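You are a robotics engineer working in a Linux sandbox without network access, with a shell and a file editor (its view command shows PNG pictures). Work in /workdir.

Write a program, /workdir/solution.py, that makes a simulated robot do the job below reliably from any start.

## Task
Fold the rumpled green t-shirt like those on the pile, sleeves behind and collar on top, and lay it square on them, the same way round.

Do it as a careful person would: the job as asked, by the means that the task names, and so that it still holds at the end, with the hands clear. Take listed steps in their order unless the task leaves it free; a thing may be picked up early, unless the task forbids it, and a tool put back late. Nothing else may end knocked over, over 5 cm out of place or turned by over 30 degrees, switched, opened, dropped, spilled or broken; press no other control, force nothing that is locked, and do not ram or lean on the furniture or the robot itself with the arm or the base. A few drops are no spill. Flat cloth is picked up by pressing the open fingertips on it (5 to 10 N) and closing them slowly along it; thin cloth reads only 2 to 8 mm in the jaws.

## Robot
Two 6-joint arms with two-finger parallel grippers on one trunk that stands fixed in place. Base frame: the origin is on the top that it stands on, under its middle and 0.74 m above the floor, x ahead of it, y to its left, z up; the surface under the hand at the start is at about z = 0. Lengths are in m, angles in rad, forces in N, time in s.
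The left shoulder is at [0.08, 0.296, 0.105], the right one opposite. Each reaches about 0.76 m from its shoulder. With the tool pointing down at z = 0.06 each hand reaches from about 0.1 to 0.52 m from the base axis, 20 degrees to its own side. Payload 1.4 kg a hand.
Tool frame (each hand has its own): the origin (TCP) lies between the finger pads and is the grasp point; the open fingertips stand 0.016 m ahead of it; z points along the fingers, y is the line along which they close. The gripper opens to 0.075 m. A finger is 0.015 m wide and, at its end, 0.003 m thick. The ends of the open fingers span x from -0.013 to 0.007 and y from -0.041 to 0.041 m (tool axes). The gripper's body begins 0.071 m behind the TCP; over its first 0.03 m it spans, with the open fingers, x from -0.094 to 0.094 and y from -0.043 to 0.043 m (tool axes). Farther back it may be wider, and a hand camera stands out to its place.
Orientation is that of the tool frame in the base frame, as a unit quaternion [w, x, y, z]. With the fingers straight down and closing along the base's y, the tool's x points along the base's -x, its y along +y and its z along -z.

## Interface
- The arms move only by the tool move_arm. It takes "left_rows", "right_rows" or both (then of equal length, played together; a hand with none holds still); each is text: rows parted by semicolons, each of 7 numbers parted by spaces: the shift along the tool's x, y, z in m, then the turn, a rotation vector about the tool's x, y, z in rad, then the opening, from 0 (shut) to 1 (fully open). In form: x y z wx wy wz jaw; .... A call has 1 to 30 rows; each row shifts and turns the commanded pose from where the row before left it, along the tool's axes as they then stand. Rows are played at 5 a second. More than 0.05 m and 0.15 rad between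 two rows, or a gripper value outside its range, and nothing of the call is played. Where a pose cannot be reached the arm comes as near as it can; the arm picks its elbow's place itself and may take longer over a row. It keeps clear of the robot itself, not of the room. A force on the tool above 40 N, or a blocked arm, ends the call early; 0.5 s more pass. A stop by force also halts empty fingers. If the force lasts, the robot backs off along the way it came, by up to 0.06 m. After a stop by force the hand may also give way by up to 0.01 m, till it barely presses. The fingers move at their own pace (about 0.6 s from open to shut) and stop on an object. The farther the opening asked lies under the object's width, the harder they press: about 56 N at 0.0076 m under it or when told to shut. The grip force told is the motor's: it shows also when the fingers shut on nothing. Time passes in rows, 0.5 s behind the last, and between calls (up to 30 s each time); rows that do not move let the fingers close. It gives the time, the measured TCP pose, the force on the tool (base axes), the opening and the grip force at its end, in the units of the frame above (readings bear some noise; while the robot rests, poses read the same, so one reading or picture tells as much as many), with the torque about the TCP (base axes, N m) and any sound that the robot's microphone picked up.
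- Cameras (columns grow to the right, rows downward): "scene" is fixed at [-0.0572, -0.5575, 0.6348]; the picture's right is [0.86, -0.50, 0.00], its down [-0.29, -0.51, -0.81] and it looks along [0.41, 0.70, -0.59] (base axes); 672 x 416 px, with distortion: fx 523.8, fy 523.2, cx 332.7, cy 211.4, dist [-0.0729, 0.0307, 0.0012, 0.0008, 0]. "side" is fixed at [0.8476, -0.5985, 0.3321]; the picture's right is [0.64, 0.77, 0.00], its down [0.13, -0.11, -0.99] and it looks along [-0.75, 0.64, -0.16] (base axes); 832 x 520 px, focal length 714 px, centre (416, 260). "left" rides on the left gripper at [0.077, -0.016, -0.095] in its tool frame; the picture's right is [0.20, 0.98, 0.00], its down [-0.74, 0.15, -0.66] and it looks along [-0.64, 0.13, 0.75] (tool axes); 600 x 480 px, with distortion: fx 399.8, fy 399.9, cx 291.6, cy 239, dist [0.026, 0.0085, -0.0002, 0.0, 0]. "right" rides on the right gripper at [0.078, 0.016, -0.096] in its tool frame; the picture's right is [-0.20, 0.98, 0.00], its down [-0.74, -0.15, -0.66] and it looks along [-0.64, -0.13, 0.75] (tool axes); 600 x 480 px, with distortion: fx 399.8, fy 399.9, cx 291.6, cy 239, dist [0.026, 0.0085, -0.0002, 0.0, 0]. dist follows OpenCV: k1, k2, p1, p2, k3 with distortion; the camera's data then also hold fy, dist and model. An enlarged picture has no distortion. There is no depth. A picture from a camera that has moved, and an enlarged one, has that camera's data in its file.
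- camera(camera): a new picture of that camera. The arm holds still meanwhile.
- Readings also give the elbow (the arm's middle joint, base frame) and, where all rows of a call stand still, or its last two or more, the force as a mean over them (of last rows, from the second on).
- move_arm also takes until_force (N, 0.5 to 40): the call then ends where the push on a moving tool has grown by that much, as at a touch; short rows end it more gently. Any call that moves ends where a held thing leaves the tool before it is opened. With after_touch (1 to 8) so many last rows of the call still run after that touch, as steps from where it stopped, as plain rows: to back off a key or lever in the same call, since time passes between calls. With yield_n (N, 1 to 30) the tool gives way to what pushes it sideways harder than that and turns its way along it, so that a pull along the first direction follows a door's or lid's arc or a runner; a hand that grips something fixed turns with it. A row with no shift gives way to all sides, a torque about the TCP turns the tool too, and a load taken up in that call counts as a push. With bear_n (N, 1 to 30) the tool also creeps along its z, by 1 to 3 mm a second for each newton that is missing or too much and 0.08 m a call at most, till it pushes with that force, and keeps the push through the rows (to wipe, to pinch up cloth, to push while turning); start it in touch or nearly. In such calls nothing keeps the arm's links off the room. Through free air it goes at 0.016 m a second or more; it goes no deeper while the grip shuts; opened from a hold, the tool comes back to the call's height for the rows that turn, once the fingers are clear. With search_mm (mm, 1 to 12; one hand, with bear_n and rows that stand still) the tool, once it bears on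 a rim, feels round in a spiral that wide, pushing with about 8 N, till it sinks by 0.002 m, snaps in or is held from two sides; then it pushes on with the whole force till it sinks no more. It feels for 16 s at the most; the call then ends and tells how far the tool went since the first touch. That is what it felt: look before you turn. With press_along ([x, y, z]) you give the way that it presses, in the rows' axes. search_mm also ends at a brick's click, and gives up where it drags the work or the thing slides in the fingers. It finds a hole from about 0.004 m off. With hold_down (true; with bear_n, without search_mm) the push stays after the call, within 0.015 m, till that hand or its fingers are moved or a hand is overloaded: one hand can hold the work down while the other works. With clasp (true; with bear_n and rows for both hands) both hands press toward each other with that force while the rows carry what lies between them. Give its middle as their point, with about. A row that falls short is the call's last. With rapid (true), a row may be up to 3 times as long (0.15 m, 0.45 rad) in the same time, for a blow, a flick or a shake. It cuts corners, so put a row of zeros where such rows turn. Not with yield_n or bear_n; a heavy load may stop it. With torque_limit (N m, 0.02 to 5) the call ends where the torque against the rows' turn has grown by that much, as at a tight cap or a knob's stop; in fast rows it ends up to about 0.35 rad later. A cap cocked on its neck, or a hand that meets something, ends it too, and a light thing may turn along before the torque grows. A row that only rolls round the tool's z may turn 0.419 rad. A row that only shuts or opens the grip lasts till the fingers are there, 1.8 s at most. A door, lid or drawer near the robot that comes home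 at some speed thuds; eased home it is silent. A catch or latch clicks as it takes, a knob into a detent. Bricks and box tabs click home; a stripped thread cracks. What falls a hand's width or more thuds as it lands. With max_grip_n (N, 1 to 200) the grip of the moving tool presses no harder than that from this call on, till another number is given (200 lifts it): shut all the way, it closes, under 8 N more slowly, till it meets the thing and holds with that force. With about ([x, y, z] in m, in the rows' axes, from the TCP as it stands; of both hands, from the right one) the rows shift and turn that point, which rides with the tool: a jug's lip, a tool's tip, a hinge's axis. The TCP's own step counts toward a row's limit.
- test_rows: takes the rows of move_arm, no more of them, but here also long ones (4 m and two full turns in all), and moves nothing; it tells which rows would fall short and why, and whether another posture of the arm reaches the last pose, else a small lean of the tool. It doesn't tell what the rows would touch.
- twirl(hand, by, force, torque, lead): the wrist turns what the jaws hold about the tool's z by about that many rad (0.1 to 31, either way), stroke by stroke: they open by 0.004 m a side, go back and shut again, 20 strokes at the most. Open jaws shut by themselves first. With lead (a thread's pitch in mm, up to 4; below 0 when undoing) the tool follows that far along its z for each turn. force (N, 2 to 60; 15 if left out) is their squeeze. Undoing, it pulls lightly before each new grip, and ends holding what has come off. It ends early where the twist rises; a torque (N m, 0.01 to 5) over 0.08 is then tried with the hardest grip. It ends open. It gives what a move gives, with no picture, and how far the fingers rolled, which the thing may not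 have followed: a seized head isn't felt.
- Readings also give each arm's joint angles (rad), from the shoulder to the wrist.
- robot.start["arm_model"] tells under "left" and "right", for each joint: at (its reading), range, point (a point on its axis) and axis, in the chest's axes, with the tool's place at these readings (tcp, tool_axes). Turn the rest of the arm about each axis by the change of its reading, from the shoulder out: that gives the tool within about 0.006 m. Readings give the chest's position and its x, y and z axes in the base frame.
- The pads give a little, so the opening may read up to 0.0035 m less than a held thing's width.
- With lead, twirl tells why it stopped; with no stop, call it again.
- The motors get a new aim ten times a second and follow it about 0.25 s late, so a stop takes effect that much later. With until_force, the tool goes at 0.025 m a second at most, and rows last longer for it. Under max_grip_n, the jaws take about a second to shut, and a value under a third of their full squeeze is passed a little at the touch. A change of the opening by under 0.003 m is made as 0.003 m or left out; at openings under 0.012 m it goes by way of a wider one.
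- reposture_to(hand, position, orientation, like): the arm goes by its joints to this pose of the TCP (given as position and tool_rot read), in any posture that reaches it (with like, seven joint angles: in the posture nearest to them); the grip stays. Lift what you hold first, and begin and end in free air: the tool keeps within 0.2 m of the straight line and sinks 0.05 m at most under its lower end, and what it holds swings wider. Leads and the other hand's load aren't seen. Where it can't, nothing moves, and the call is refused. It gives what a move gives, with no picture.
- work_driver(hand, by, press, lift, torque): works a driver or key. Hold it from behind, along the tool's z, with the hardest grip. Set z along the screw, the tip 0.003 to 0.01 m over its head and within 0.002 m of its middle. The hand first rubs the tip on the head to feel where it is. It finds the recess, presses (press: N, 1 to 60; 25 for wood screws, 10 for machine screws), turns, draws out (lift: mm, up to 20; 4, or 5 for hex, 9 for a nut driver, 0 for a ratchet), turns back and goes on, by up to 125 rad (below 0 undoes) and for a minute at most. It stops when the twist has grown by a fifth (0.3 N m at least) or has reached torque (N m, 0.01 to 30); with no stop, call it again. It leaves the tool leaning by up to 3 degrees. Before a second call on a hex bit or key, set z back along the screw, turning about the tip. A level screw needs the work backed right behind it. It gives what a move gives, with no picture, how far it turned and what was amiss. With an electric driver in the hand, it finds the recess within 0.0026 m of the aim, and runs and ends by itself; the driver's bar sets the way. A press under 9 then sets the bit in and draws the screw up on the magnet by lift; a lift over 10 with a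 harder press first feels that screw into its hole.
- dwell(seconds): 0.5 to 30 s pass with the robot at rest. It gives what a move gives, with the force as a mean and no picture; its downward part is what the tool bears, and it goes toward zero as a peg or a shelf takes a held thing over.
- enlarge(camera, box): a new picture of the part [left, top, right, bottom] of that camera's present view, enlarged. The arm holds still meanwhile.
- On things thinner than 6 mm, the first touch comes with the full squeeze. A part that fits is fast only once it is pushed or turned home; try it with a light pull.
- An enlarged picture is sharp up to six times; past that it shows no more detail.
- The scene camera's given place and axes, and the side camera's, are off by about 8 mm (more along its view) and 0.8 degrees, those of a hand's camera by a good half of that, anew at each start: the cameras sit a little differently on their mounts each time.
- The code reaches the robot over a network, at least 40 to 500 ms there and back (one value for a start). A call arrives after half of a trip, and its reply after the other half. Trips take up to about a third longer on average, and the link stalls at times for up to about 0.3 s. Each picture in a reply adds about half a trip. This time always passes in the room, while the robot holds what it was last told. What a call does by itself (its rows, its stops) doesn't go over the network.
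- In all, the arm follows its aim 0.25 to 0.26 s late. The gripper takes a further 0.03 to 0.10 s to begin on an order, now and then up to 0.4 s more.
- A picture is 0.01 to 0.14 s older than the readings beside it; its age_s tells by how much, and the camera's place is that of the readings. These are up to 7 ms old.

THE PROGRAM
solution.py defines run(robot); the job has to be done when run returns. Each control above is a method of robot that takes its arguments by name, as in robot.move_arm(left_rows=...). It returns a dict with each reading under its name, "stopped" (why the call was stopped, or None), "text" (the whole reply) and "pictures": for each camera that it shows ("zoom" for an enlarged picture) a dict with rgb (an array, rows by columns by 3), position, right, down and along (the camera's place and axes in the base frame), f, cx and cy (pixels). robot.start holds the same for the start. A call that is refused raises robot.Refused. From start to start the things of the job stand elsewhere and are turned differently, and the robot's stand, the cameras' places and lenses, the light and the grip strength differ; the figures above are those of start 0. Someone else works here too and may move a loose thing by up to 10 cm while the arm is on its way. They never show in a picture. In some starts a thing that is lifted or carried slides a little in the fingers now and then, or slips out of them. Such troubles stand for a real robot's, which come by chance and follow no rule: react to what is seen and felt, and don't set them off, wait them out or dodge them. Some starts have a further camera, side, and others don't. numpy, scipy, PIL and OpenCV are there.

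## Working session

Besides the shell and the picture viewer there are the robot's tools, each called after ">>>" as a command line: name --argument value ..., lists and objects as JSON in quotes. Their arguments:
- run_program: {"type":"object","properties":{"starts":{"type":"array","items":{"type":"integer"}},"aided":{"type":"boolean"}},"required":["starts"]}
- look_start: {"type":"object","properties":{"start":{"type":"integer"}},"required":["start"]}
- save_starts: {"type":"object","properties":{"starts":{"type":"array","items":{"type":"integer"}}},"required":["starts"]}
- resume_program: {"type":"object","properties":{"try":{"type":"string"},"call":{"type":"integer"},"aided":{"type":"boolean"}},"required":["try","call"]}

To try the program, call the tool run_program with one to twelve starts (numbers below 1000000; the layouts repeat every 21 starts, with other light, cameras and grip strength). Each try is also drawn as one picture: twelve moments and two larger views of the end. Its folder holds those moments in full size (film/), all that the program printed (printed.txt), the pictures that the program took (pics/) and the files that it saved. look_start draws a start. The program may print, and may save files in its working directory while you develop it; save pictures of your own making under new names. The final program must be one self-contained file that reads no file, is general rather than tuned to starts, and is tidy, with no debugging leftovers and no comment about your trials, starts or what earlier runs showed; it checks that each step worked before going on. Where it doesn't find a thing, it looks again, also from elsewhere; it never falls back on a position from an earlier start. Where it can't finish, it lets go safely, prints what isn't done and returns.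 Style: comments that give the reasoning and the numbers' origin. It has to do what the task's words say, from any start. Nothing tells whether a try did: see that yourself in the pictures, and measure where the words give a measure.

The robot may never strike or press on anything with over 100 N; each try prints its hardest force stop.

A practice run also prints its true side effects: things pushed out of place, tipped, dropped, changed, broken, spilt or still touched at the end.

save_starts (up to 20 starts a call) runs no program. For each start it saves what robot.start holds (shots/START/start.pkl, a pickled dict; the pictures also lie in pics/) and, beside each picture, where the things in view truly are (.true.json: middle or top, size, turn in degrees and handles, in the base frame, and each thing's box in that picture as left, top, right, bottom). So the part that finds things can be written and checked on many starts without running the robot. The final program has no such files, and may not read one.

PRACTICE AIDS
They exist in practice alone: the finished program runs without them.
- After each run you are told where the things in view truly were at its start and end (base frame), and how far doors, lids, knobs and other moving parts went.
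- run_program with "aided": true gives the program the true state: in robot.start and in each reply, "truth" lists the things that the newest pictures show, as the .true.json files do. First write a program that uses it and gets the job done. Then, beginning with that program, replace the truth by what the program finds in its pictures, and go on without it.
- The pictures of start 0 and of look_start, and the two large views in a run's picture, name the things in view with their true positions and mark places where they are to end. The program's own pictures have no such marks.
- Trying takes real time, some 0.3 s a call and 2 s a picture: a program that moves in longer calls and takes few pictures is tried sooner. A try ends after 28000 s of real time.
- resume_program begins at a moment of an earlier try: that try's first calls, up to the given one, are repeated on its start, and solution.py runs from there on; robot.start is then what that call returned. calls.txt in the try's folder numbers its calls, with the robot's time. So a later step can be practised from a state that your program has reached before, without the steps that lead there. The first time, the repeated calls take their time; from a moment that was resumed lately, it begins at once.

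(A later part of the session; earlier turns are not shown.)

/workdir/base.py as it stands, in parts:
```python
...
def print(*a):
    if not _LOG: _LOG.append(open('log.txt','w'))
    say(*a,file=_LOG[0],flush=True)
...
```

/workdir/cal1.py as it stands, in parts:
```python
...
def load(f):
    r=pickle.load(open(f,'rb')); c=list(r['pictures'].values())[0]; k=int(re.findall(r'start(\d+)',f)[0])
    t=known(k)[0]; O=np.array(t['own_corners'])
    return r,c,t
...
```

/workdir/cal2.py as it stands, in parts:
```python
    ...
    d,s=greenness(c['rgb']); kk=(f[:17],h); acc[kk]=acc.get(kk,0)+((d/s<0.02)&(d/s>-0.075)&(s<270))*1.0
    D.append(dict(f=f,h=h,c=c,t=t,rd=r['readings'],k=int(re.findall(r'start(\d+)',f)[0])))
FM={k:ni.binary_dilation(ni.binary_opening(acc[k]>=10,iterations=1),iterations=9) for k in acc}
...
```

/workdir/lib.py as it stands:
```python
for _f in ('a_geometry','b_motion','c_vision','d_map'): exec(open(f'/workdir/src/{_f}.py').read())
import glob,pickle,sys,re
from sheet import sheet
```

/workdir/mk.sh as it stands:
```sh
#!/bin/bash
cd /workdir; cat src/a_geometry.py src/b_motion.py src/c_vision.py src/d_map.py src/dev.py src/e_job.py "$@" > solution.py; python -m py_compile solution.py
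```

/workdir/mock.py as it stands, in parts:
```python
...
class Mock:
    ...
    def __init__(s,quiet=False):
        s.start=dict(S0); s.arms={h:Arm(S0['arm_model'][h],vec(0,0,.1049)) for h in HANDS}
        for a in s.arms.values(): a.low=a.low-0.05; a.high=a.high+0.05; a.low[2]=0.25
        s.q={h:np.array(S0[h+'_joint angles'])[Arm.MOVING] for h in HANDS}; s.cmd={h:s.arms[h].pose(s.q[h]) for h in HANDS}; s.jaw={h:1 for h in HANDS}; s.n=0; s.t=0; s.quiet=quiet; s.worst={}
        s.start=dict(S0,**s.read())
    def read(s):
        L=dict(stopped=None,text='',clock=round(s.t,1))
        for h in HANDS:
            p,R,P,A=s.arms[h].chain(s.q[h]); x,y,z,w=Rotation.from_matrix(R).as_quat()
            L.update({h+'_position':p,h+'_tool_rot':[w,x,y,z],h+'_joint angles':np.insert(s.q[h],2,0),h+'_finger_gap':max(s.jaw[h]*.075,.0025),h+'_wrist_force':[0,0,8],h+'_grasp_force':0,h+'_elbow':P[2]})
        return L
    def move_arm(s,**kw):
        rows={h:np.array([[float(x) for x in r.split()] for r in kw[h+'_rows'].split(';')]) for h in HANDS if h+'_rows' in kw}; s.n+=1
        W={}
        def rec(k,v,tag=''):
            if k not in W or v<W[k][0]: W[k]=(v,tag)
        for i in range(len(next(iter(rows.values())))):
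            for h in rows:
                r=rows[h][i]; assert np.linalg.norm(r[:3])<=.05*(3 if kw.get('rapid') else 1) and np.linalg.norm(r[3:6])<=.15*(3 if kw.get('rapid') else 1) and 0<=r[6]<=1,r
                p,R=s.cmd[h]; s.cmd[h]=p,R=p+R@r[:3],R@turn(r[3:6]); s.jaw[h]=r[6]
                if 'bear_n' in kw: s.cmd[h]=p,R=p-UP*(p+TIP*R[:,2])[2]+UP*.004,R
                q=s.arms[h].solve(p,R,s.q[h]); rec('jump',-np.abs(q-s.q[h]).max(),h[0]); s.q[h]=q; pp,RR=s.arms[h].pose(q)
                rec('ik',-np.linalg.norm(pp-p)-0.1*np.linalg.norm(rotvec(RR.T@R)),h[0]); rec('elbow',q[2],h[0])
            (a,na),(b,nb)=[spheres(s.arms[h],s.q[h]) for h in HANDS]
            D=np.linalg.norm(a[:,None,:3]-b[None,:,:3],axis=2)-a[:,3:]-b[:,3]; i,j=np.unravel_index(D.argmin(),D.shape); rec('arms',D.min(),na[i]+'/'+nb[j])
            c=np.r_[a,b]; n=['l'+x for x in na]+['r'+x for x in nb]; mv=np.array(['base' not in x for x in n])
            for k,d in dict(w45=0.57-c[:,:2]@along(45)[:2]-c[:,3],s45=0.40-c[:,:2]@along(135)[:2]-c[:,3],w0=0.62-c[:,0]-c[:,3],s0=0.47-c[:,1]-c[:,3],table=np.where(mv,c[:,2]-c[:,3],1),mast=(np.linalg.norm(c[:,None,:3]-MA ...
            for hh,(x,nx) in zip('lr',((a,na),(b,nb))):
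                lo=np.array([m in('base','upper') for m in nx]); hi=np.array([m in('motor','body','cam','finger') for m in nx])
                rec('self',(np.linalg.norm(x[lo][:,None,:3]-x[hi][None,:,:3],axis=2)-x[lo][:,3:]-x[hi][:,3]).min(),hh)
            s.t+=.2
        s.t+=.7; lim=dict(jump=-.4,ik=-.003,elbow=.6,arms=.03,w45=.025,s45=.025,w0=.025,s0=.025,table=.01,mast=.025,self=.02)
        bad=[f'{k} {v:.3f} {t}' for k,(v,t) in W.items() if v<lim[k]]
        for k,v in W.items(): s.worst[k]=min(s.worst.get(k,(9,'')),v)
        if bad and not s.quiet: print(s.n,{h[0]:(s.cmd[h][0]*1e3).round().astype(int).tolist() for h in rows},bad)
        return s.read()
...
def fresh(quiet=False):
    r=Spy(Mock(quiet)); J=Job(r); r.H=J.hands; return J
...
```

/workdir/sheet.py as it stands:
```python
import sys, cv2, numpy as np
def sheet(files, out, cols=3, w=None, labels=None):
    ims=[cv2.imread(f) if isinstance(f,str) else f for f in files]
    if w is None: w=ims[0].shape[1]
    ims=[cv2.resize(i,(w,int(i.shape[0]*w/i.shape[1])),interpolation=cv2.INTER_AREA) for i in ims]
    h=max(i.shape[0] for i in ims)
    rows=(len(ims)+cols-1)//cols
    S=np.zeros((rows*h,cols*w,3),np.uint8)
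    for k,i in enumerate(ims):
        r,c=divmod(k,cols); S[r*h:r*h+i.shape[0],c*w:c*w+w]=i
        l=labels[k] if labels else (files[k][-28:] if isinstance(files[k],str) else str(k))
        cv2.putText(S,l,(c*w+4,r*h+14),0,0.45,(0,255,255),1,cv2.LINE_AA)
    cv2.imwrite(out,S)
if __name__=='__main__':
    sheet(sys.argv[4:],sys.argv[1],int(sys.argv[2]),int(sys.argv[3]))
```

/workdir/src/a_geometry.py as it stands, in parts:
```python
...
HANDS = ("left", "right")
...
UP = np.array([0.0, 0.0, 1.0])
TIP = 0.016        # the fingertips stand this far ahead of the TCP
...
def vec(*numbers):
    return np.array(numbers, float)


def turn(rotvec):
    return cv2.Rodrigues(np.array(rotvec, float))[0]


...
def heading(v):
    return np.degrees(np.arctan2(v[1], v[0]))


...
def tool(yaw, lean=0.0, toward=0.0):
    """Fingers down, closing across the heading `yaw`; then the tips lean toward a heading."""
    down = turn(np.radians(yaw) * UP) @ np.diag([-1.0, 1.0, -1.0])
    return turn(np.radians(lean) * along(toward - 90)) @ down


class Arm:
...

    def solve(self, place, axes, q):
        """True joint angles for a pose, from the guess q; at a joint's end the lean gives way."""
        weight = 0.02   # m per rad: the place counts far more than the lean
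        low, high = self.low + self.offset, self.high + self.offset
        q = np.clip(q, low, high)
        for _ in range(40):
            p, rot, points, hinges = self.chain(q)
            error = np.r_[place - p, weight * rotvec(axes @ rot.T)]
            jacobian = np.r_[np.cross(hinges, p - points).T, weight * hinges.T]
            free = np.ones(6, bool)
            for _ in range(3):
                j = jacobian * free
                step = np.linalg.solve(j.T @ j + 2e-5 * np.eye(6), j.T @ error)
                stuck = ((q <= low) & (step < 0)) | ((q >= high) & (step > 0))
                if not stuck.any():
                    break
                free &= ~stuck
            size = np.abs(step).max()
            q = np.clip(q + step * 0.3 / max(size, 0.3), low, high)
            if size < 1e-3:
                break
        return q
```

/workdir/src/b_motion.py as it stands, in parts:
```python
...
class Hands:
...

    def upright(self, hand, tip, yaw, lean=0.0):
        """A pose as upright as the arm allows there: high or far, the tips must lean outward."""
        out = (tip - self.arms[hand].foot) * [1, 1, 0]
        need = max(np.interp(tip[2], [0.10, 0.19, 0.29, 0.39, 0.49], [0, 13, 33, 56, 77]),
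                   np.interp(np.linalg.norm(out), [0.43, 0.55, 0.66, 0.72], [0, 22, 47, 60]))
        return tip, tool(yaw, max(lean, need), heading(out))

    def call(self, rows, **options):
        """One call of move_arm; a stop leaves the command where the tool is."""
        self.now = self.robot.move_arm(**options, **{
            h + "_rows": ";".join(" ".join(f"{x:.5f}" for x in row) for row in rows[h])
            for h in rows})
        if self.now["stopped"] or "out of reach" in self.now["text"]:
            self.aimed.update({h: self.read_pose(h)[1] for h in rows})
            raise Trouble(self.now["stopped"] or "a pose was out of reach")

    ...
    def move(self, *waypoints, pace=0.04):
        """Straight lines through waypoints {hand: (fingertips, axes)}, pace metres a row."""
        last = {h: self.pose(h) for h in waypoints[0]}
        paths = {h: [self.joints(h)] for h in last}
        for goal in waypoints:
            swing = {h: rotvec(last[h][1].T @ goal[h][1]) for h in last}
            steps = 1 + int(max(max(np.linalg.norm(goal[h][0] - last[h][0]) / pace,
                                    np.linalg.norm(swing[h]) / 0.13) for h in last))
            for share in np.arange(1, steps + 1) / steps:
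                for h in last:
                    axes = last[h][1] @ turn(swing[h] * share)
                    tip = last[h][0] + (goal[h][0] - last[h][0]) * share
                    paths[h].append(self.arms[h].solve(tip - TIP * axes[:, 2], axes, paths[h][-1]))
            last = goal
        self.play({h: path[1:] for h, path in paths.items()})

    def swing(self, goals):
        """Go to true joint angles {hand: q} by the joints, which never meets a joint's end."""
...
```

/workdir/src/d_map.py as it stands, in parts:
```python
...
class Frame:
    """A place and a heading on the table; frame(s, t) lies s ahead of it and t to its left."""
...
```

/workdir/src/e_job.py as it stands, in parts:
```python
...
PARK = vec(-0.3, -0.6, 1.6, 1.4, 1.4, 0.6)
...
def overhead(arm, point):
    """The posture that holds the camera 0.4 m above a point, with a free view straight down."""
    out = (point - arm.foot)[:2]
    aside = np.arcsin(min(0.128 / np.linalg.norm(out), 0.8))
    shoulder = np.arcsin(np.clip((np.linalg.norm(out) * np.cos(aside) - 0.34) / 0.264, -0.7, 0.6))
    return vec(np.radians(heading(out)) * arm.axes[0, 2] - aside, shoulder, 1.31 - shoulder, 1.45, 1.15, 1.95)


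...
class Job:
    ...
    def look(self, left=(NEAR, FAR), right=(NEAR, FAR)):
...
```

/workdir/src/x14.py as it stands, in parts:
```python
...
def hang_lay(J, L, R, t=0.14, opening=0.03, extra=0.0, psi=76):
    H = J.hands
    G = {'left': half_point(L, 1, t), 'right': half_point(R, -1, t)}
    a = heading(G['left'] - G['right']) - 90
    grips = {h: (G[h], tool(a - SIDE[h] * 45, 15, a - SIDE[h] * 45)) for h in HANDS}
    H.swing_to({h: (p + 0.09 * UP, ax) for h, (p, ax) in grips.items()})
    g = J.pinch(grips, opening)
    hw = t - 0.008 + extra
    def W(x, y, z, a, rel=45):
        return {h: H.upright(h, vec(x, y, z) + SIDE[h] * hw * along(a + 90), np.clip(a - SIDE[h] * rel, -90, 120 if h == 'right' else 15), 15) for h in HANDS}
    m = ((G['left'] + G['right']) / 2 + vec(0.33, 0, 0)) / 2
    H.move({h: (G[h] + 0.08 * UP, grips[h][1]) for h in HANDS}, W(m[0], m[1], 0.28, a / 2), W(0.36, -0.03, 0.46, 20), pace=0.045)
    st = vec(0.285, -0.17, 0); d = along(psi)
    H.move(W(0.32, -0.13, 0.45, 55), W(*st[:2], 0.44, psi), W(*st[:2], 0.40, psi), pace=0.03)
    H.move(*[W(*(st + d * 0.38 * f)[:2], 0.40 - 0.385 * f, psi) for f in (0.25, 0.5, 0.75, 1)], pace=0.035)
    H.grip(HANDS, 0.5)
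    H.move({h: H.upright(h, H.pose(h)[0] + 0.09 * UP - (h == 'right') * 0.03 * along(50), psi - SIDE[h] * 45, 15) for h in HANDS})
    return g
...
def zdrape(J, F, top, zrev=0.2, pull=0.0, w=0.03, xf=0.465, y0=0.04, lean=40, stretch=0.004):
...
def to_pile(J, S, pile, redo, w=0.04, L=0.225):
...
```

```bash
cd /workdir && python - <<'E'
s=open('src/a_geometry.py').read()
s=s.replace('''    def solve(self, place, axes, q):
        """True joint angles for a pose, from the guess q; at a joint's end the lean gives way."""
        weight = 0.02   # m per rad: the place counts far more than the lean
''','''    def within_reach(self, tip, axes):
        """The axes, leaned outward as far as a high or far place demands."""
        out = (tip - self.foot) * [1, 1, 0]
        reach = np.linalg.norm(out)
        lean = np.arctan2(axes[:, 2] @ out / reach, -axes[2, 2])
        # Seen from the side the arm is two links of 0.26 m from a shoulder at (0.02, 0.105),
        # and the fingertips hang 0.257 m under the wrist and 0.044 m nearer in.
        for need in np.arange(lean, np.pi / 2, 0.01):
            wrist = complex(reach - 0.02, tip[2] - 0.105) + complex(0.044, 0.257) * np.exp(1j * need)
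            if abs(wrist) < 0.5 and np.angle(wrist) - np.arccos(abs(wrist) / 0.52) < need + 0.07:
                break
        return turn((need - lean) * np.cross(out / reach, UP)) @ axes

    def solve(self, tip, axes, q):
        """True joint angles for the fingertips' pose, from the guess q; the lean gives way."""
        axes = self.within_reach(tip, axes)
        place = tip - TIP * axes[:, 2]
        weight = 0.02   # m per rad: the place counts far more than the lean
''')
open('src/a_geometry.py','w').write(s)
s=open('src/b_motion.py').read()
a=s.index('    def upright('); b=s.index('    def call(')
s=s[:a]+s[b:]
s=s.replace("solve(tip - TIP * axes[:, 2], axes,","solve(tip, axes,")
open('src/b_motion.py','w').write(s)
s=open('src/x14.py').read()
s=s.replace("H.upright(h, ","upr(H, h, ")
s="\ndef upr(H,h,tip,yaw,lean=0): return tip, tool(yaw,lean,heading(tip-H.arms[h].foot))\n"+s
open('src/x14.py','w').write(s)
s=open('mock.py').read()
s=s.replace("a.low[2]=0.25","a.low[2]=0.25; a.within_reach=lambda t,x:x").replace("solve(p,R,s.q[h])","solve(p+TIP*R[:,2],R,s.q[h])")
open('mock.py','w').write(s)
E
./mk.sh src/x14.py; cat > t14.py <<'E'
exec(open('/workdir/mock.py').read())
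for L,R,P in ((Frame((0.385,0.147),38),Frame((0.435,0.076),15),Frame((0.541,-0.331),46)),(Frame((0.475,-0.094),-17),Frame((0.449,-0.17),-40),Frame((0.198,-0.517),1)),(Frame((0.477,0.083),7),Frame((0.483,-0.004),-16),Frame((0.298,-0.417),1))):
    J=fresh(); H=J.hands; H.swing({h:PARK for h in HANDS}); H.view=lambda h:None
    H.swing({'right':overhead(H.arms['right'],P.origin)}); H.swing({'right':PARK})
    print('hang'); hang_lay(J,L,R); print('look'); J.look(); print('z'); zdrape(J,Frame((0.285,-0.17),76),0.412); print('look'); J.look(); print('pile'); to_pile(J,Frame((0.37,0.26),90),P,1)
    H.swing({'right': overhead(H.arms['right'], P.origin)}); H.swing({'right': PARK + vec(1.0, 0, 0, 0, 0, 0)})
    print(H.robot.r.t)
E
python t14.py
```

```text
1 {'l': [243, 302, 309], 'r': [243, -301, 309]} ['w45 -0.015 lw2']
hang
12 {'l': [154, -124, 407], 'r': [400, -205, 409]} ['mast -0.001 lcam']
13 {'l': [245, 232, 30], 'r': [497, 159, 27]} ['mast 0.001 lcam', 'self 0.017 l']
14 {'l': [245, 232, 30], 'r': [497, 159, 27]} ['self 0.017 l']
15 {'l': [245, 232, 121], 'r': [478, 136, 117]} ['self 0.020 l']
look
z
28 {'l': [458, 232, 214], 'r': [458, -152, 215]} ['w45 0.018 lbody']
31 {'l': [295, 232, 144], 'r': [295, -152, 144]} ['s0 0.015 lelbow']
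look
pile
45 {'r': [599, -265, 257]} ['w0 0.003 rbody']
46 {'r': [469, -405, 75]} ['w0 0.008 rbody']
124.80000000000098
1 {'l': [243, 302, 309], 'r': [243, -301, 309]} ['w45 -0.015 lw2']
hang
12 {'l': [154, -124, 407], 'r': [400, -205, 409]} ['mast -0.001 lcam']
13 {'l': [245, 232, 30], 'r': [497, 159, 27]} ['mast 0.001 lcam', 'self 0.017 l']
14 {'l': [245, 232, 30], 'r': [497, 159, 27]} ['self 0.017 l']
15 {'l': [245, 232, 121], 'r': [478, 136, 117]} ['self 0.020 l']
look
z
28 {'l': [458, 232, 214], 'r': [458, -152, 214]} ['w45 0.018 lbody']
31 {'l': [295, 232, 144], 'r': [295, -152, 144]} ['s0 0.015 lelbow']
look
pile
130.8000000000009
1 {'l': [243, 302, 309], 'r': [243, -301, 309]} ['w45 -0.015 lw2']
hang
12 {'l': [154, -124, 407], 'r': [400, -205, 409]} ['mast -0.001 lcam']
13 {'l': [245, 232, 30], 'r': [497, 159, 27]} ['mast 0.001 lcam', 'self 0.017 l']
14 {'l': [245, 232, 30], 'r': [497, 159, 27]} ['self 0.017 l']
15 {'l': [245, 232, 121], 'r': [478, 136, 117]} ['self 0.020 l']
look
z
28 {'l': [458, 232, 214], 'r': [458, -152, 214]} ['w45 0.018 lbody']
31 {'l': [295, 232, 144], 'r': [295, -152, 144]} ['s0 0.015 lelbow']
look
pile
126.000000000001
```

```bash
cd /workdir && sed -i "s/120 if h == 'right' else 15/120 if h == 'right' else 5/; s/st = vec(0.285, -0.17, 0)/st = vec(0.30, -0.17, 0)/; s/psi=76/psi=78/" src/x14.py && ./mk.sh src/x14.py && python t14.py | head -12
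```

```text
1 {'l': [243, 302, 309], 'r': [243, -301, 309]} ['w45 -0.015 lw2']
hang
12 {'l': [167, -129, 407], 'r': [416, -201, 408]} ['mast 0.008 lcam']
13 {'l': [246, 231, 30], 'r': [500, 166, 26]} ['mast 0.008 lcam', 'self 0.000 l']
14 {'l': [246, 231, 30], 'r': [500, 166, 26]} ['self 0.000 l']
15 {'l': [246, 231, 121], 'r': [481, 143, 116]} ['self 0.014 l']
look
z
28 {'l': [458, 232, 214], 'r': [458, -152, 214]} ['w45 0.018 lbody']
31 {'l': [295, 232, 144], 'r': [295, -152, 144]} ['s0 0.015 lelbow']
look
pile
```

>>> run_program --starts '[0,1,2,3,4,5,9,10]' --aided true

```text
start 0: the program ran to its end; ended at 194 s after 96 calls; force stops 0; side effects: none; picture: runs/014_start0/film.png
truly, at the start (base frame, m): green t-shirt middle [0.252, 0.024, 0.009], its own corners (two of the hem, then the upper outer ends) [[0.054, 0.009, 0.002], [0.245, -0.136, 0.002], [0.403, -0.12, 0.002], [0.18, 0.248, 0.003]], the middle of its top edge [0.404, 0.105, 0.002], 64% lying open; folded green t-shirt middle [0.506, -0.296, 0.031], turned -44.0 degrees; folded green t-shirt middle [0.519, -0.294, 0.01], turned -46.0 degrees
truly, at the end (base frame, m): green t-shirt middle [0.539, -0.255, 0.062], its own corners (two of the hem, then the upper outer ends) [[0.511, -0.236, 0.044], [0.536, -0.283, 0.043], [0.563, -0.24, 0.059], [0.511, -0.158, 0.001]], the middle of its top edge [0.659, -0.233, 0.059], 25% lying open
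{'left': 0.0024, 'right': 0.0019}  2] open 0.9 top 0.031
strip 0.44 0.185 90 [149, 162, 174, 177, 182, 182, 169]
0.19 0.0 {'left': 0.0032, 'right': 0.0024} 9] open 0.51 top 0.037
redo 0 {'right': 0.0019} 9] open 0.25 top 0.107

start 1: the program ran to its end; ended at 189 s after 99 calls; force stops 0; side effects: none; picture: runs/014_start1/film.png
truly, at the start (base frame, m): green t-shirt middle [0.238, 0.058, 0.009], its own corners (two of the hem, then the upper outer ends) [[0.043, 0.021, 0.002], [0.248, -0.102, 0.002], [0.404, -0.069, 0.002], [0.142, 0.273, 0.003]], the middle of its top edge [0.38, 0.155, 0.002], 63% lying open; folded green t-shirt middle [0.506, -0.296, 0.031], turned -44.0 degrees; folded green t-shirt middle [0.519, -0.294, 0.01], turned -46.0 degrees
truly, at the end (base frame, m): green t-shirt middle [0.531, -0.279, 0.062], its own corners (two of the hem, then the upper outer ends) [[0.487, -0.199, 0.043], [0.56, -0.303, 0.043], [0.57, -0.227, 0.043], [0.52, -0.162, 0.012]], the middle of its top edge [0.632, -0.28, 0.055], 25% lying open
{'left': 0.0026, 'right': 0.0019}  3] open 0.89 top 0.03
strip 0.437 0.217 88 [216, 210, 205, 201, 196, 195, 194]
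0.21 0.015 {'left': 0.0038, 'right': 0.0034} 2] open 0.59 top 0.029
redo 1 {'right': 0.0027} 5] open 0.25 top 0.097

start 2: the program crashed; ended at 127 s after 60 calls; force stops 0; side effects: none; picture: runs/014_start2/film.png
truly, at the start (base frame, m): green t-shirt middle [0.291, -0.058, 0.009], its own corners (two of the hem, then the upper outer ends) [[0.174, 0.104, 0.002], [0.151, -0.135, 0.002], [0.247, -0.262, 0.002], [0.444, 0.121, 0.003]], the middle of its top edge [0.44, -0.145, 0.002], 63% lying open; folded green t-shirt middle [0.248, -0.467, 0.031], turned -89.0 degrees; folded green t-shirt middle [0.259, -0.474, 0.01], turned -91.0 degrees
truly, at the end (base frame, m): green t-shirt middle [0.466, -0.045, 0.014], its own corners (two of the hem, then the upper outer ends) [[0.358, -0.257, 0.002], [0.439, -0.178, 0.012], [0.527, 0.07, 0.043], [0.517, -0.112, 0.004]], the middle of its top edge [0.545, 0.061, 0.002], 40% lying open; folded green t-shirt middle [0.248, -0.467, 0.031], turned -89.0 degrees; folded green t-shirt middle [0.259, -0.474, 0.01], turned -91.0 degrees
{'left': 0.0, 'right': 0.0021}  2] open 0.4 top 0.045
Traceback (most recent call last):
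  File "solution.py", line 753, in run
    g = zdrape(J, F, top, zrev, pull)
  File "solution.py", line 695, in zdrape
    H.swing_to({h: (p + 0.10 * UP, ax) for h, (p, ax) in grips.items()})
    ~~~~~~~~~~^^^^^^^^^^^^^^^^^^^^^^^^^^^^^^^^^^^^^^^^^^^^^^^^^^^^^^^^^^
  File "solution.py", line 211, in swing_to
    self.swing({h: self.arms[h].solve(tip, axes, self.guess(h, tip, axes))
    ~~~~~~~~~~^^^^^^^^^^^^^^^^^^^^^^^^^^^^^^^^^^^^^^^^^^^^^^^^^^^^^^^^^^^^
  File "solution.py", line 207, in swing
    self.play({h: np.linspace(self.joints(h), q, int(steps) + 2)[1:] for h, q in goals.items()})
    ~~~~~~~~~^^^^^^^^^^^^^^^^^^^^^^^^^^^^^^^^^^^^^^^^^^^^^^^^^^^^^^^^^^^^^^^^^^^^^^^^^^^^^^^^^^^
  File "solution.py", line 181, in play
    self.call({h: rows[h][first:first + 30] for h in rows})
    ~~~~~~~~~^^^^^^^^^^^^^^^^^^^^^^^^^^^^^^^^^^^^^^^^^^^^^^
  File "solution.py", line 163, in call
    raise Trouble(self.now["stopped"] or "a pose was out of reach")
<run_path>.Trouble: a pose was out of reach

start 3: the program ran to its end; ended at 235 s after 103 calls; force stops 0; side effects: none; picture: runs/014_start3/film.png
truly, at the start (base frame, m): green t-shirt middle [0.274, -0.023, 0.009], its own corners (two of the hem, then the upper outer ends) [[0.162, 0.141, 0.002], [0.131, -0.097, 0.002], [0.224, -0.226, 0.002], [0.432, 0.151, 0.003]], the middle of its top edge [0.42, -0.115, 0.002], 64% lying open; folded green t-shirt middle [0.298, -0.417, 0.031], turned -89.0 degrees; folded green t-shirt middle [0.309, -0.424, 0.01], turned -91.0 degrees
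truly, at the end (base frame, m): green t-shirt middle [0.325, -0.421, 0.069], its own corners (two of the hem, then the upper outer ends) [[0.348, -0.409, 0.043], [0.362, -0.412, 0.043], [0.385, -0.391, 0.043], [0.389, -0.379, 0.068]], the middle of its top edge [0.423, -0.475, 0.089], 21% lying open; folded green t-shirt middle [0.298, -0.417, 0.031], turned -89.0 degrees
{'left': 0.003, 'right': 0.0022} 2] open 0.92 top 0.029
strip 0.435 0.182 90 [160, 172, 178, 176, 172, 172, 163]
0.19 0.0 {'left': 0.003, 'right': 0.003} 10] open 0.49 top 0.03
redo 1 {'right': 0.0033} 9] open 0.21 top 0.108

start 4: the program ran to its end; ended at 196 s after 98 calls; force stops 0; side effects: none; picture: runs/014_start4/film.png
truly, at the start (base frame, m): green t-shirt middle [0.243, 0.03, 0.009], its own corners (two of the hem, then the upper outer ends) [[0.047, 0.069, 0.002], [0.193, -0.122, 0.002], [0.349, -0.15, 0.002], [0.233, 0.265, 0.003]], the middle of its top edge [0.41, 0.068, 0.002], 63% lying open; folded green t-shirt middle [0.541, -0.331, 0.031], turned -44.0 degrees; folded green t-shirt middle [0.554, -0.329, 0.01], turned -46.0 degrees
truly, at the end (base frame, m): green t-shirt middle [0.554, -0.307, 0.061], its own corners (two of the hem, then the upper outer ends) [[0.532, -0.28, 0.043], [0.645, -0.342, 0.045], [0.614, -0.306, 0.043], [0.558, -0.198, 0.002]], the middle of its top edge [0.651, -0.29, 0.058], 23% lying open
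{'left': 0.0033, 'right': 0.0041} 2] open 0.94 top 0.031
strip 0.441 0.202 91 [187, 190, 192, 193, 195, 198, 201]
0.21 0.015 {'left': 0.0037, 'right': 0.0026} 2] open 0.56 top 0.024
redo 0 {'right': 0.0037} 8] open 0.23 top 0.094

start 5: the program ran to its end; ended at 210 s after 99 calls; force stops 0; side effects: none; picture: runs/014_start5/film.png
truly, at the start (base frame, m): green t-shirt middle [0.228, -0.015, 0.009], its own corners (two of the hem, then the upper outer ends) [[0.035, -0.062, 0.002], [0.247, -0.174, 0.002], [0.401, -0.133, 0.002], [0.121, 0.195, 0.003]], the middle of its top edge [0.365, 0.09, 0.002], 64% lying open; folded green t-shirt middle [0.506, -0.296, 0.031], turned -44.0 degrees; folded green t-shirt middle [0.519, -0.294, 0.01], turned -46.0 degrees
truly, at the end (base frame, m): green t-shirt middle [0.513, -0.283, 0.061], its own corners (two of the hem, then the upper outer ends) [[0.509, -0.23, 0.043], [0.582, -0.241, 0.046], [0.502, -0.233, 0.076], [0.528, -0.169, 0.04]], the middle of its top edge [0.616, -0.252, 0.087], 25% lying open
{'left': 0.0035, 'right': 0.0026} 3] open 0.95 top 0.027
strip 0.442 0.19 89 [189, 187, 187, 186, 182, 181, 178]
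0.19 0.02 {'left': 0.0038, 'right': 0.0019} 2] open 0.54 top 0.025
redo 1 {'right': 0.0045} 7] open 0.25 top 0.103

start 9: the program crashed; ended at 132 s after 60 calls; force stops 0; side effects: none; picture: runs/014_start9/film.png
truly, at the start (base frame, m): green t-shirt middle [0.221, -0.092, 0.009], its own corners (two of the hem, then the upper outer ends) [[0.087, 0.056, 0.002], [0.09, -0.184, 0.002], [0.199, -0.3, 0.002], [0.354, 0.102, 0.003]], the middle of its top edge [0.378, -0.162, 0.002], 64% lying open; folded green t-shirt middle [0.198, -0.517, 0.031], turned -89.0 degrees; folded green t-shirt middle [0.209, -0.524, 0.01], turned -91.0 degrees
truly, at the end (base frame, m): green t-shirt middle [0.453, -0.03, 0.018], its own corners (two of the hem, then the upper outer ends) [[0.348, -0.088, 0.002], [0.443, -0.188, 0.024], [0.519, 0.068, 0.027], [0.441, -0.112, 0.001]], the middle of its top edge [0.491, 0.08, 0.002], 30% lying open; folded green t-shirt middle [0.198, -0.517, 0.031], turned -89.0 degrees; folded green t-shirt middle [0.209, -0.524, 0.01], turned -91.0 degrees
{'left': 0.0, 'right': 0.0034}  2] open 0.3 top 0.045
Traceback (most recent call last):
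  File "solution.py", line 753, in run
    g = zdrape(J, F, top, zrev, pull)
  File "solution.py", line 695, in zdrape
    H.swing_to({h: (p + 0.10 * UP, ax) for h, (p, ax) in grips.items()})
    ~~~~~~~~~~^^^^^^^^^^^^^^^^^^^^^^^^^^^^^^^^^^^^^^^^^^^^^^^^^^^^^^^^^^
  File "solution.py", line 211, in swing_to
    self.swing({h: self.arms[h].solve(tip, axes, self.guess(h, tip, axes))
    ~~~~~~~~~~^^^^^^^^^^^^^^^^^^^^^^^^^^^^^^^^^^^^^^^^^^^^^^^^^^^^^^^^^^^^
  File "solution.py", line 207, in swing
    self.play({h: np.linspace(self.joints(h), q, int(steps) + 2)[1:] for h, q in goals.items()})
    ~~~~~~~~~^^^^^^^^^^^^^^^^^^^^^^^^^^^^^^^^^^^^^^^^^^^^^^^^^^^^^^^^^^^^^^^^^^^^^^^^^^^^^^^^^^^
  File "solution.py", line 181, in play
    self.call({h: rows[h][first:first + 30] for h in rows})
    ~~~~~~~~~^^^^^^^^^^^^^^^^^^^^^^^^^^^^^^^^^^^^^^^^^^^^^^
  File "solution.py", line 163, in call
    raise Trouble(self.now["stopped"] or "a pose was out of reach")
<run_path>.Trouble: a pose was out of reach

start 10: the program crashed; ended at 129 s after 61 calls; force stops 0; side effects: none; picture: runs/014_start10/film.png
truly, at the start (base frame, m): green t-shirt middle [0.291, 0.029, 0.009], its own corners (two of the hem, then the upper outer ends) [[0.136, 0.155, 0.002], [0.176, -0.082, 0.002], [0.302, -0.179, 0.002], [0.392, 0.242, 0.003]], the middle of its top edge [0.457, -0.016, 0.002], 64% lying open; folded green t-shirt middle [0.298, -0.417, 0.031], turned -89.0 degrees; folded green t-shirt middle [0.309, -0.424, 0.01], turned -91.0 degrees
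truly, at the end (base frame, m): green t-shirt middle [0.459, -0.041, 0.015], its own corners (two of the hem, then the upper outer ends) [[0.307, -0.113, 0.002], [0.436, -0.197, 0.03], [0.506, 0.062, 0.046], [0.462, -0.095, 0.001]], the middle of its top edge [0.545, 0.067, 0.002], 40% lying open; folded green t-shirt middle [0.298, -0.417, 0.031], turned -89.0 degrees; folded green t-shirt middle [0.309, -0.424, 0.01], turned -91.0 degrees
{'left': 0.0, 'right': 0.0024}  2] open 0.4 top 0.052
Traceback (most recent call last):
  File "solution.py", line 753, in run
    g = zdrape(J, F, top, zrev, pull)
  File "solution.py", line 695, in zdrape
    H.swing_to({h: (p + 0.10 * UP, ax) for h, (p, ax) in grips.items()})
    ~~~~~~~~~~^^^^^^^^^^^^^^^^^^^^^^^^^^^^^^^^^^^^^^^^^^^^^^^^^^^^^^^^^^
  File "solution.py", line 211, in swing_to
    self.swing({h: self.arms[h].solve(tip, axes, self.guess(h, tip, axes))
    ~~~~~~~~~~^^^^^^^^^^^^^^^^^^^^^^^^^^^^^^^^^^^^^^^^^^^^^^^^^^^^^^^^^^^^
  File "solution.py", line 207, in swing
    self.play({h: np.linspace(self.joints(h), q, int(steps) + 2)[1:] for h, q in goals.items()})
    ~~~~~~~~~^^^^^^^^^^^^^^^^^^^^^^^^^^^^^^^^^^^^^^^^^^^^^^^^^^^^^^^^^^^^^^^^^^^^^^^^^^^^^^^^^^^
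  File "solution.py", line 181, in play
    self.call({h: rows[h][first:first + 30] for h in rows})
    ~~~~~~~~~^^^^^^^^^^^^^^^^^^^^^^^^^^^^^^^^^^^^^^^^^^^^^^
  File "solution.py", line 163, in call
    raise Trouble(self.now["stopped"] or "a pose was out of reach")
<run_path>.Trouble: stopped in row 20 (left hand): the arm was blocked (hand on the other arm); the commanded pose is now the measured one
```

```bash
cd /workdir && cat > maps.py <<'E'
"""maps.py RUN tags(comma) cols w : cropped maps / photos, per start"""
from lib import *
runs=sorted([r for x in sys.argv[1].split(',') for r in glob.glob(f'runs/{x}*')],key=lambda r:(r[5:8],int(re.findall(r'start(\d+)',r)[0])))
ims=[];lab=[]
for r in runs:
    for tag in sys.argv[2].split(','):
        for f in sorted(glob.glob(f'{r}/{tag[0]}_*{tag[1:]}.jpg')):
            im=cv2.imread(f)
            if tag[0]=='m':
                g=(im[...,1].astype(int)-im[...,2]>12).astype(np.uint8); g=cv2.morphologyEx(g,cv2.MORPH_OPEN,np.ones((7,7)))
                n,l,st,c=cv2.connectedComponentsWithStats(g); k=1+st[1:,4].argmax() if n>1 else 0
                h=180 if re.search('end|pile|pack',tag) else 290; cx,cy=int(st[k,0]+st[k,2]/2),int(st[k,1]+st[k,3]/2)
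                im=cv2.getRectSubPix(im,(2*h,int(2*h*(0.55 if 'strip' in tag and len(sys.argv)>5 else 1))),(cx,cy))
            ims.append(im); lab.append(r[5:].replace('start','s')+' '+f.split('/')[-1][6:-4])
sheet(ims,'v/a.png',int(sys.argv[3]),int(sys.argv[4]),lab); print(len(ims))
E
python maps.py 014_start0,014_start1/,014_start3,014_start4,014_start5 mflat,mstrip,phalf,mend,pscene_end 5 370; grep -h "pinch miss" runs/014_*/log.txt; grep -h "^pile" runs/014_*/log.txt
```

```text
20
   pinch miss {'left': array([ 0., -1.,  6.]), 'right': array([2., 1., 4.])}
   pinch miss {'left': array([1., 1., 4.]), 'right': array([1., 1., 6.])}
   pinch miss {'right': array([2., 3., 8.])}
   pinch miss {'left': array([ 1., -0.,  3.]), 'right': array([-1.,  0.,  7.])}
   pinch miss {'left': array([-1.,  1.,  2.]), 'right': array([-0., -0.,  6.])}
   pinch miss {'right': array([3., 2., 7.])}
   pinch miss {'left': array([ 1., -1.,  3.]), 'right': array([1., 2., 4.])}
   pinch miss {'left': array([ 1., -1.,  3.]), 'right': array([2., 1., 3.])}
   pinch miss {'left': array([ 1., -0.,  4.]), 'right': array([-1., -0.,  5.])}
   pinch miss {'left': array([0., 0., 5.]), 'right': array([ 0., -0.,  4.])}
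   pinch miss {'right': array([2., 2., 6.])}
   pinch miss {'left': array([ 1., -0.,  5.]), 'right': array([2., 3., 7.])}
   pinch miss {'left': array([ 1., -1.,  5.]), 'right': array([0., 0., 8.])}
   pinch miss {'right': array([3., 5., 8.])}
   pinch miss {'left': array([ 0., -1.,  4.]), 'right': array([0., 1., 6.])}
   pinch miss {'left': array([0., 0., 3.]), 'right': array([ 1., -0.,  5.])}
   pinch miss {'right': array([3., 2., 6.])}
   pinch miss {'left': array([ 2., -2.,  3.]), 'right': array([-1., -0.,  3.])}
pile [ 0.49111909 -0.32916495  0.        ] 42.9546012878418 0.212754026055336 0.1808030605316162 0.019400560563405573
pile [ 0.49900019 -0.30200058  0.        ] 45.00042724609375 0.2135460525751114 0.17960526049137115 0.022252257447361576
pile [ 0.29955646 -0.41981569  0.        ] 1.3971836566925049 0.21496044099330902 0.18053169548511505 0.003496210567928442
pile [ 0.24799997 -0.47299993  0.        ] 0.0 0.21599997580051422 0.17799994349479675 0.007884593887595836
pile [ 0.28888938 -0.42512143  0.        ] 2.66300630569458 0.2181827276945114 0.18129241466522217 0.0001642769566241395
pile [ 0.55400002 -0.34499997  0.        ] 45.0 0.2135462611913681 0.1796051561832428 0.0014141532087140912
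pile [ 0.51750004 -0.30150002  0.        ] 45.0 0.212132066488266 0.179605171084404 0.02261297262620715
pile [ 0.20932919 -0.51982552  0.        ] 1.36391019821167 0.21527230739593506 0.1803298145532608 0.001352572638495939
```

View /workdir/v/a.png

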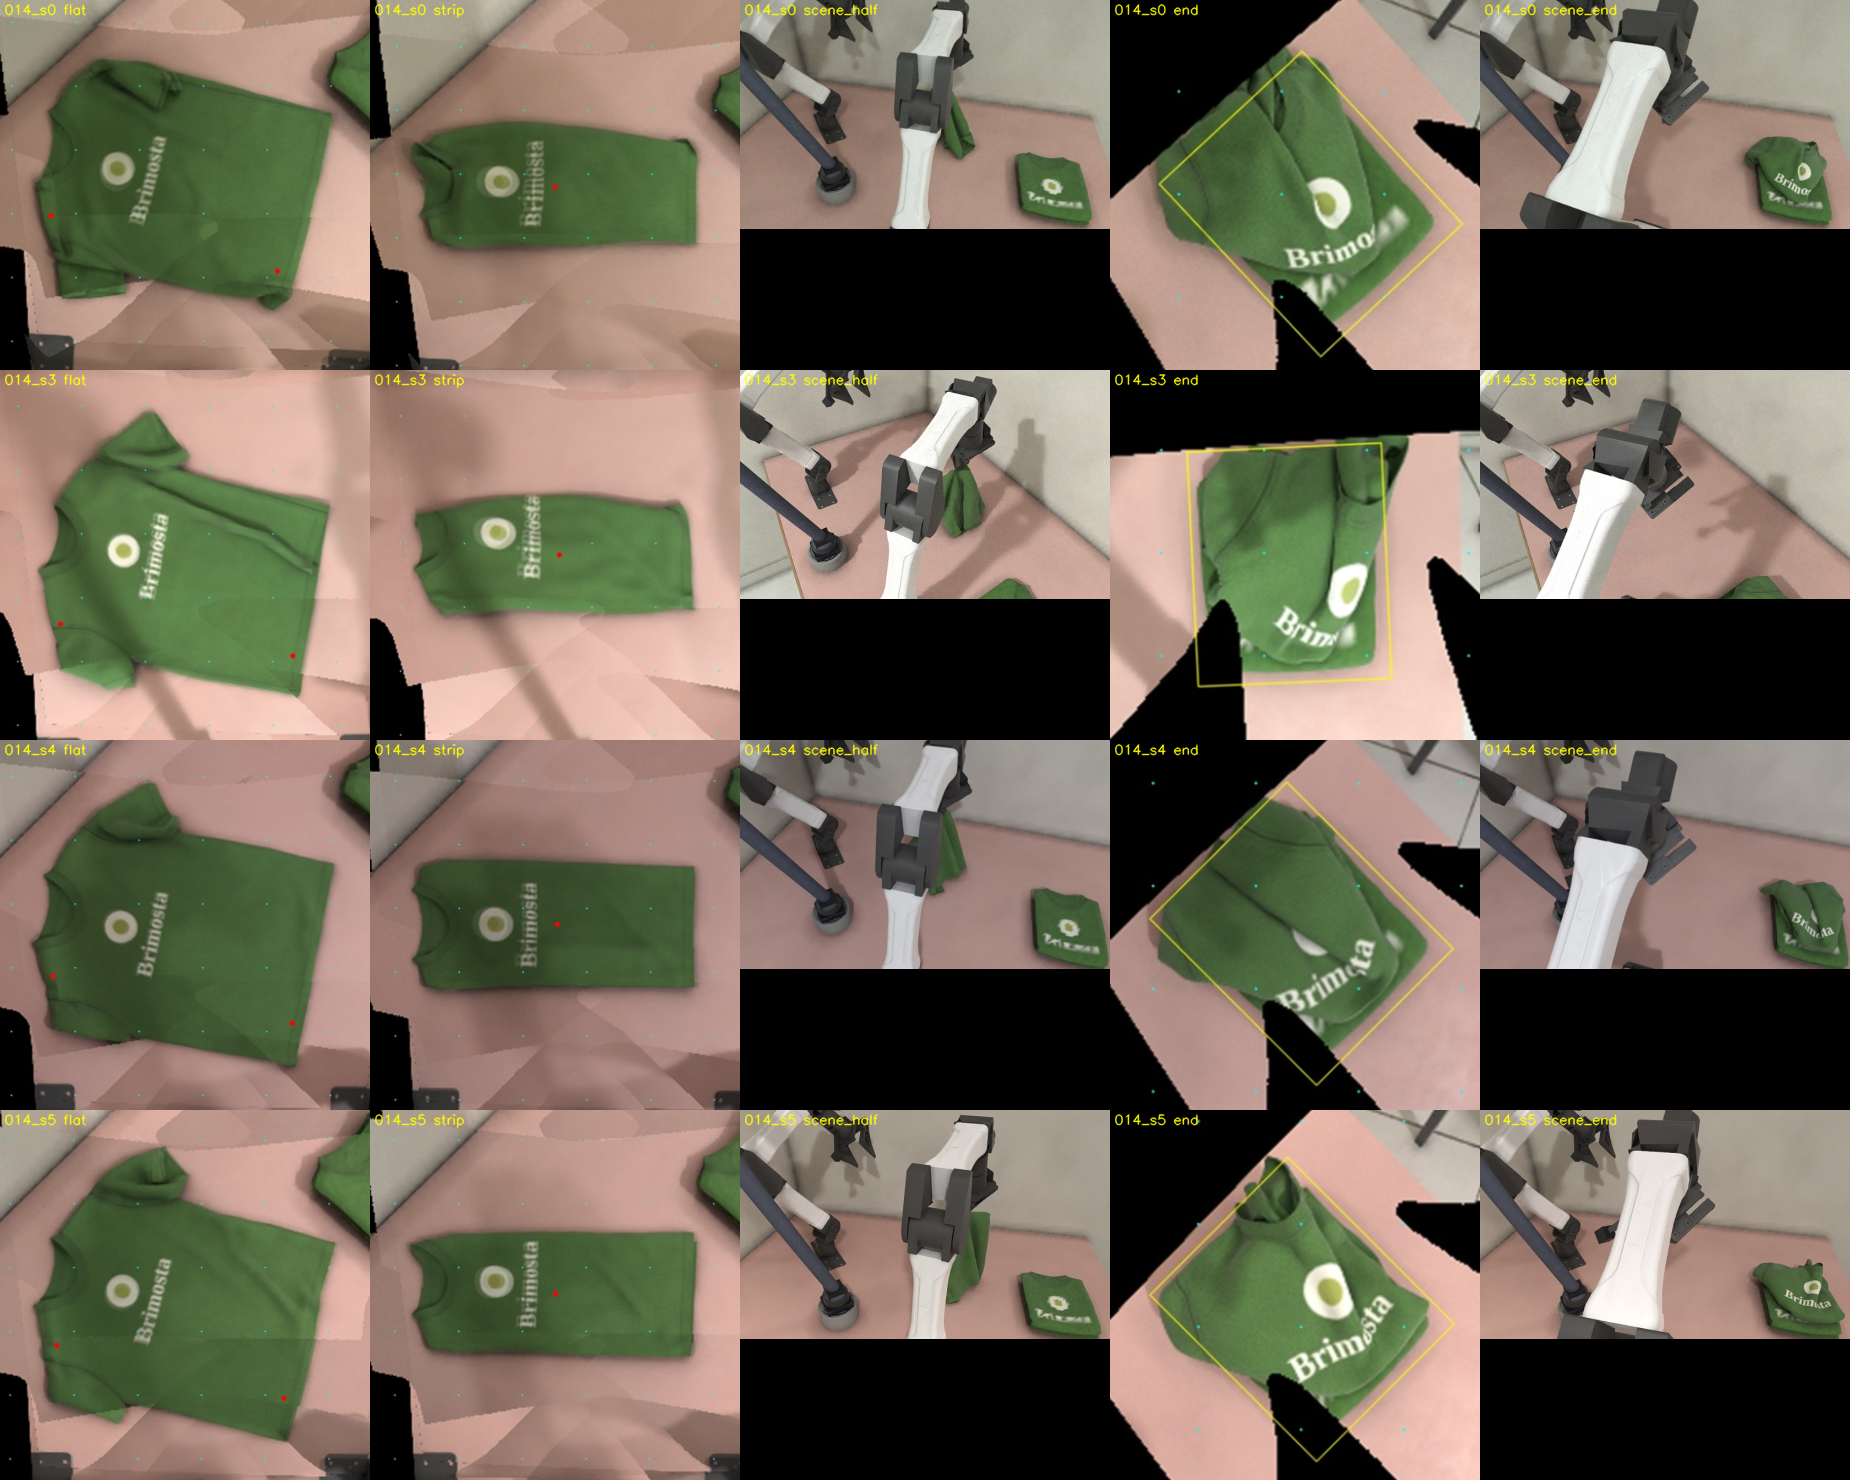

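```bash
cd /workdir && for k in 2 9 10 3; do echo == $k; grep -B9 -A2 -m1 "pinch miss" runs/014_start$k/log.txt | cut -c1-150; grep confirmed runs/014_start$k/log.txt | cut -c70-; done; python - <<'E'
import json,glob
for k in range(21):
    T=[t for f in glob.glob(f'shots/{k}/pics/*.true.json') for t in json.load(open(f))['things'] if t['name'].startswith('folded')]
    print(k,max(T,key=lambda t:t['centre'][2])['centre'][:2] if T else None,end='; ')
E
```

```text
== 2
[37] 3s t=76.9 n=15   | l [448   5  94] F[1 0 0] g75.0/0 | r [ 357 -201   94] F[2 1 2] g75.0/0
[38] 1s t=78.5 n=2   | l [455  -1  20] F[0 0 1] g30.3/0 | r [ 356 -202   18] F[-1  0  2] g29.7/0
[39] 3s t=79.4 n=1   | l [450   3   7] F[ 4 -2  1] g30.3/0 | r [ 355 -202   16] F[-1 -1  1] g29.7/0
[40] 2s t=80.3 n=1   | l [452   1  16] F[ 4 -2  0] g30.3/0 | r [ 354 -202   15] F[ 0 -1  1] g29.7/0
[41] 6s t=81.8 n=4 {'bear_n': 8}  | l [453   1   8] F[ 2 -2  1] g30.3/0
[42] 9s t=83.4 n=4 {'bear_n': 8}  | l [452   1   3] F[ 5 -3  5] g30.3/0
[43] 12s t=84.8 n=4 {'bear_n': 8}  | l [452   1   3] F[ 5 -4  8] g30.3/0
[44] 14s t=86.3 n=4 {'bear_n': 8}  | r [ 356 -201    3] F[-1 -1  3] g29.7/0
[45] 17s t=87.8 n=4 {'bear_n': 8}  | r [ 357 -200    3] F[ 0 -1  9] g29.7/0
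   pinch miss {'left': array([ 1., -1.,  3.]), 'right': array([2., 1., 3.])}
[46] 70s t=93.5 n=1   | l [453  -1   3] F[-1  0  4] g0.0/1 | r [ 358 -197    3] F[-1  0  7] g2.1/21
[47] 39s t=97.6 n=17   | l [314 100 442] F[ 0 -2  5] g0.0/0 | r [ 402 -163  440] F[ 1 -2 -1] g2.1/21
3 0.98 0.92] [array([-1.1,  0.9, -1. ,  0.9, -1.4,  0.3]), array([ 0.1,  0.6, -0.8, -0.4,  1.4, -1.5])]
== 9
[37] 3s t=80.2 n=15   | l [375 -12  93] F[-3  4 -1] g74.9/0 | r [ 308 -223   97] F[ 0 -2  2] g74.9/0
[38] 1s t=81.6 n=3   | l [381 -19  23] F[ 2 -2  2] g30.2/0 | r [ 309 -223   16] F[-1  0  2] g30.5/0
[39] 2s t=82.6 n=1   | l [377 -15  12] F[ 2 -1  0] g30.2/0 | r [ 309 -224   16] F[0 0 1] g30.5/0
[40] 2s t=83.5 n=1   | l [376 -13  11] F[-2  1 -2] g30.2/0 | r [ 306 -224   13] F[2 0 0] g30.5/0
[41] 9s t=85.1 n=4 {'bear_n': 8}  | l [380 -17   8] F[0 0 1] g30.2/0
[42] 10s t=86.7 n=4 {'bear_n': 8}  | l [381 -17   4] F[ 1 -2  6] g30.5/0
[43] 14s t=88.2 n=4 {'bear_n': 8}  | l [381 -17   4] F[ 1 -3  8] g30.5/0
[44] 14s t=89.8 n=4 {'bear_n': 8}  | r [ 306 -224    3] F[0 0 3] g30.5/0
[45] 20s t=91.3 n=4 {'bear_n': 8}  | r [ 307 -224    3] F[1 0 9] g30.5/0
   pinch miss {'left': array([ 2., -2.,  3.]), 'right': array([-1., -0.,  3.])}
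[46] 82s t=97.1 n=1   | l [382 -20   4] F[0 1 5] g0.0/2 | r [ 309 -222    3] F[-3  0  9] g3.4/11
[47] 43s t=101.3 n=17   | l [312  98 440] F[-1 -1  0] g0.0/0 | r [ 401 -156  443] F[-1 -1 -3] g3.1/10
7 0.99 0.9 ] [array([-1.2,  0.8, -0.8, -0.2, -1.2, -1. ]), array([ 0.5, -0.2, -0.2, -2.4,  1.1, -1.7])]
== 10
[38] 1s t=77.9 n=2   | l [439 128  21] F[1 0 1] g29.6/0 | r [400 -89  19] F[ 2 -1  2] g30.3/0
[39] 3s t=78.8 n=1   | l [433 131  10] F[ 4 -1  1] g29.6/0 | r [396 -91  13] F[2 1 2] g30.3/0
[40] 5s t=79.8 n=1   | l [432 133  12] F[-3  1 -2] g29.6/0 | r [395 -91  13] F[-4 -3 -2] g30.3/0
[41] 6s t=81.3 n=4 {'bear_n': 8}  | l [436 130   9] F[0 0 2] g29.6/0
[42] 9s t=82.8 n=4 {'bear_n': 8}  | l [436 130   3] F[ 1 -1  6] g29.6/0
[43] 12s t=84.3 n=4 {'bear_n': 8}  | l [436 130   3] F[1 0 8] g29.6/0
[44] 15s t=85.8 n=4 {'bear_n': 8}  | r [397 -88   7] F[0 1 1] g30.3/0
[45] 17s t=87.3 n=4 {'bear_n': 8}  | r [398 -88   4] F[1 1 7] g30.3/0
[46] 15s t=88.9 n=4 {'bear_n': 8}  | r [398 -88   4] F[1 0 8] g30.3/0
   pinch miss {'left': array([ 1., -1.,  3.]), 'right': array([1., 2., 4.])}
[47] 61s t=94.6 n=1   | l [437 128   3] F[-2  1  7] g0.0/2 | r [400 -85   4] F[1 0 8] g2.4/8
[48] 37s t=98.8 n=17   | l [309 106 442] F[1 1 2] g0.0/0 | r [ 405 -161  439] F[1 2 1] g2.4/8
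9 0.99 0.94] [array([-1.1,  0.7, -1.1,  0.1,  0.3, -0.1]), array([-0.7,  0.9, -1.5, -0.4, -0.4,  2.2])]
== 3
[37] 3s t=82.6 n=16   | l [422  36  96] F[-3  2 -2] g75.1/0 | r [ 323 -166   97] F[ 0 -1  0] g75.1/0
[38] 1s t=84.0 n=3   | l [424  34  18] F[ 4 -1  2] g30.0/0 | r [ 323 -167   16] F[0 0 3] g30.0/0
[39] 4s t=85.0 n=1   | l [420  38   9] F[ 2 -3  1] g30.0/0 | r [ 322 -167   16] F[1 0 2] g30.0/0
[40] 4s t=86.1 n=1   | l [421  38  14] F[-2  1 -2] g30.0/0 | r [ 320 -167   14] F[1 0 2] g30.0/0
[41] 5s t=87.8 n=4 {'bear_n': 8}  | l [423  36   8] F[0 0 0] g30.0/0
[42] 9s t=89.4 n=4 {'bear_n': 8}  | l [423  36   4] F[ 2 -1  7] g30.0/0
[43] 14s t=91.1 n=4 {'bear_n': 8}  | l [423  36   4] F[ 3 -2  7] g30.0/0
[44] 15s t=92.8 n=4 {'bear_n': 8}  | r [ 320 -167    5] F[-1  0  6] g30.0/0
[45] 20s t=94.4 n=4 {'bear_n': 8}  | r [ 320 -167    5] F[0 0 8] g30.0/0
   pinch miss {'left': array([ 1., -0.,  4.]), 'right': array([-1., -0.,  5.])}
[46] 71s t=100.2 n=1   | l [423  34   4] F[ 1 -2  7] g3.0/12 | r [ 323 -163    5] F[ 0 -1  8] g2.2/15
[47] 45s t=105.0 n=19   | l [312 101 436] F[ 0 -2 -1] g2.6/10 | r [ 401 -162  444] F[1 2 1] g2.2/14
5 0.98 0.94] [array([-1.2,  1.1, -1. ,  4.5, -0.7, -2.5]), array([ 0.8,  0.9, -1. ,  3.1,  2.5, -1.4])]
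0 [0.506, -0.296]; 1 [0.506, -0.296]; 2 [0.248, -0.467]; 3 [0.298, -0.417]; 4 [0.541, -0.331]; 5 [0.506, -0.296]; 6 [0.506, -0.296]; 7 [0.506, -0.296]; 8 [0.506, -0.296]; 9 [0.198, -0.517]; 10 [0.298, -0.417]; 11 [0.541, -0.331]; 12 [0.506, -0.296]; 13 [0.506, -0.296]; 14 [0.506, -0.296]; 15 [0.506, -0.296]; 16 [0.298, -0.417]; 17 [0.198, -0.517]; 18 [0.506, -0.296]; 19 [0.298, -0.417]; 20 [0.506, -0.296]; 
```

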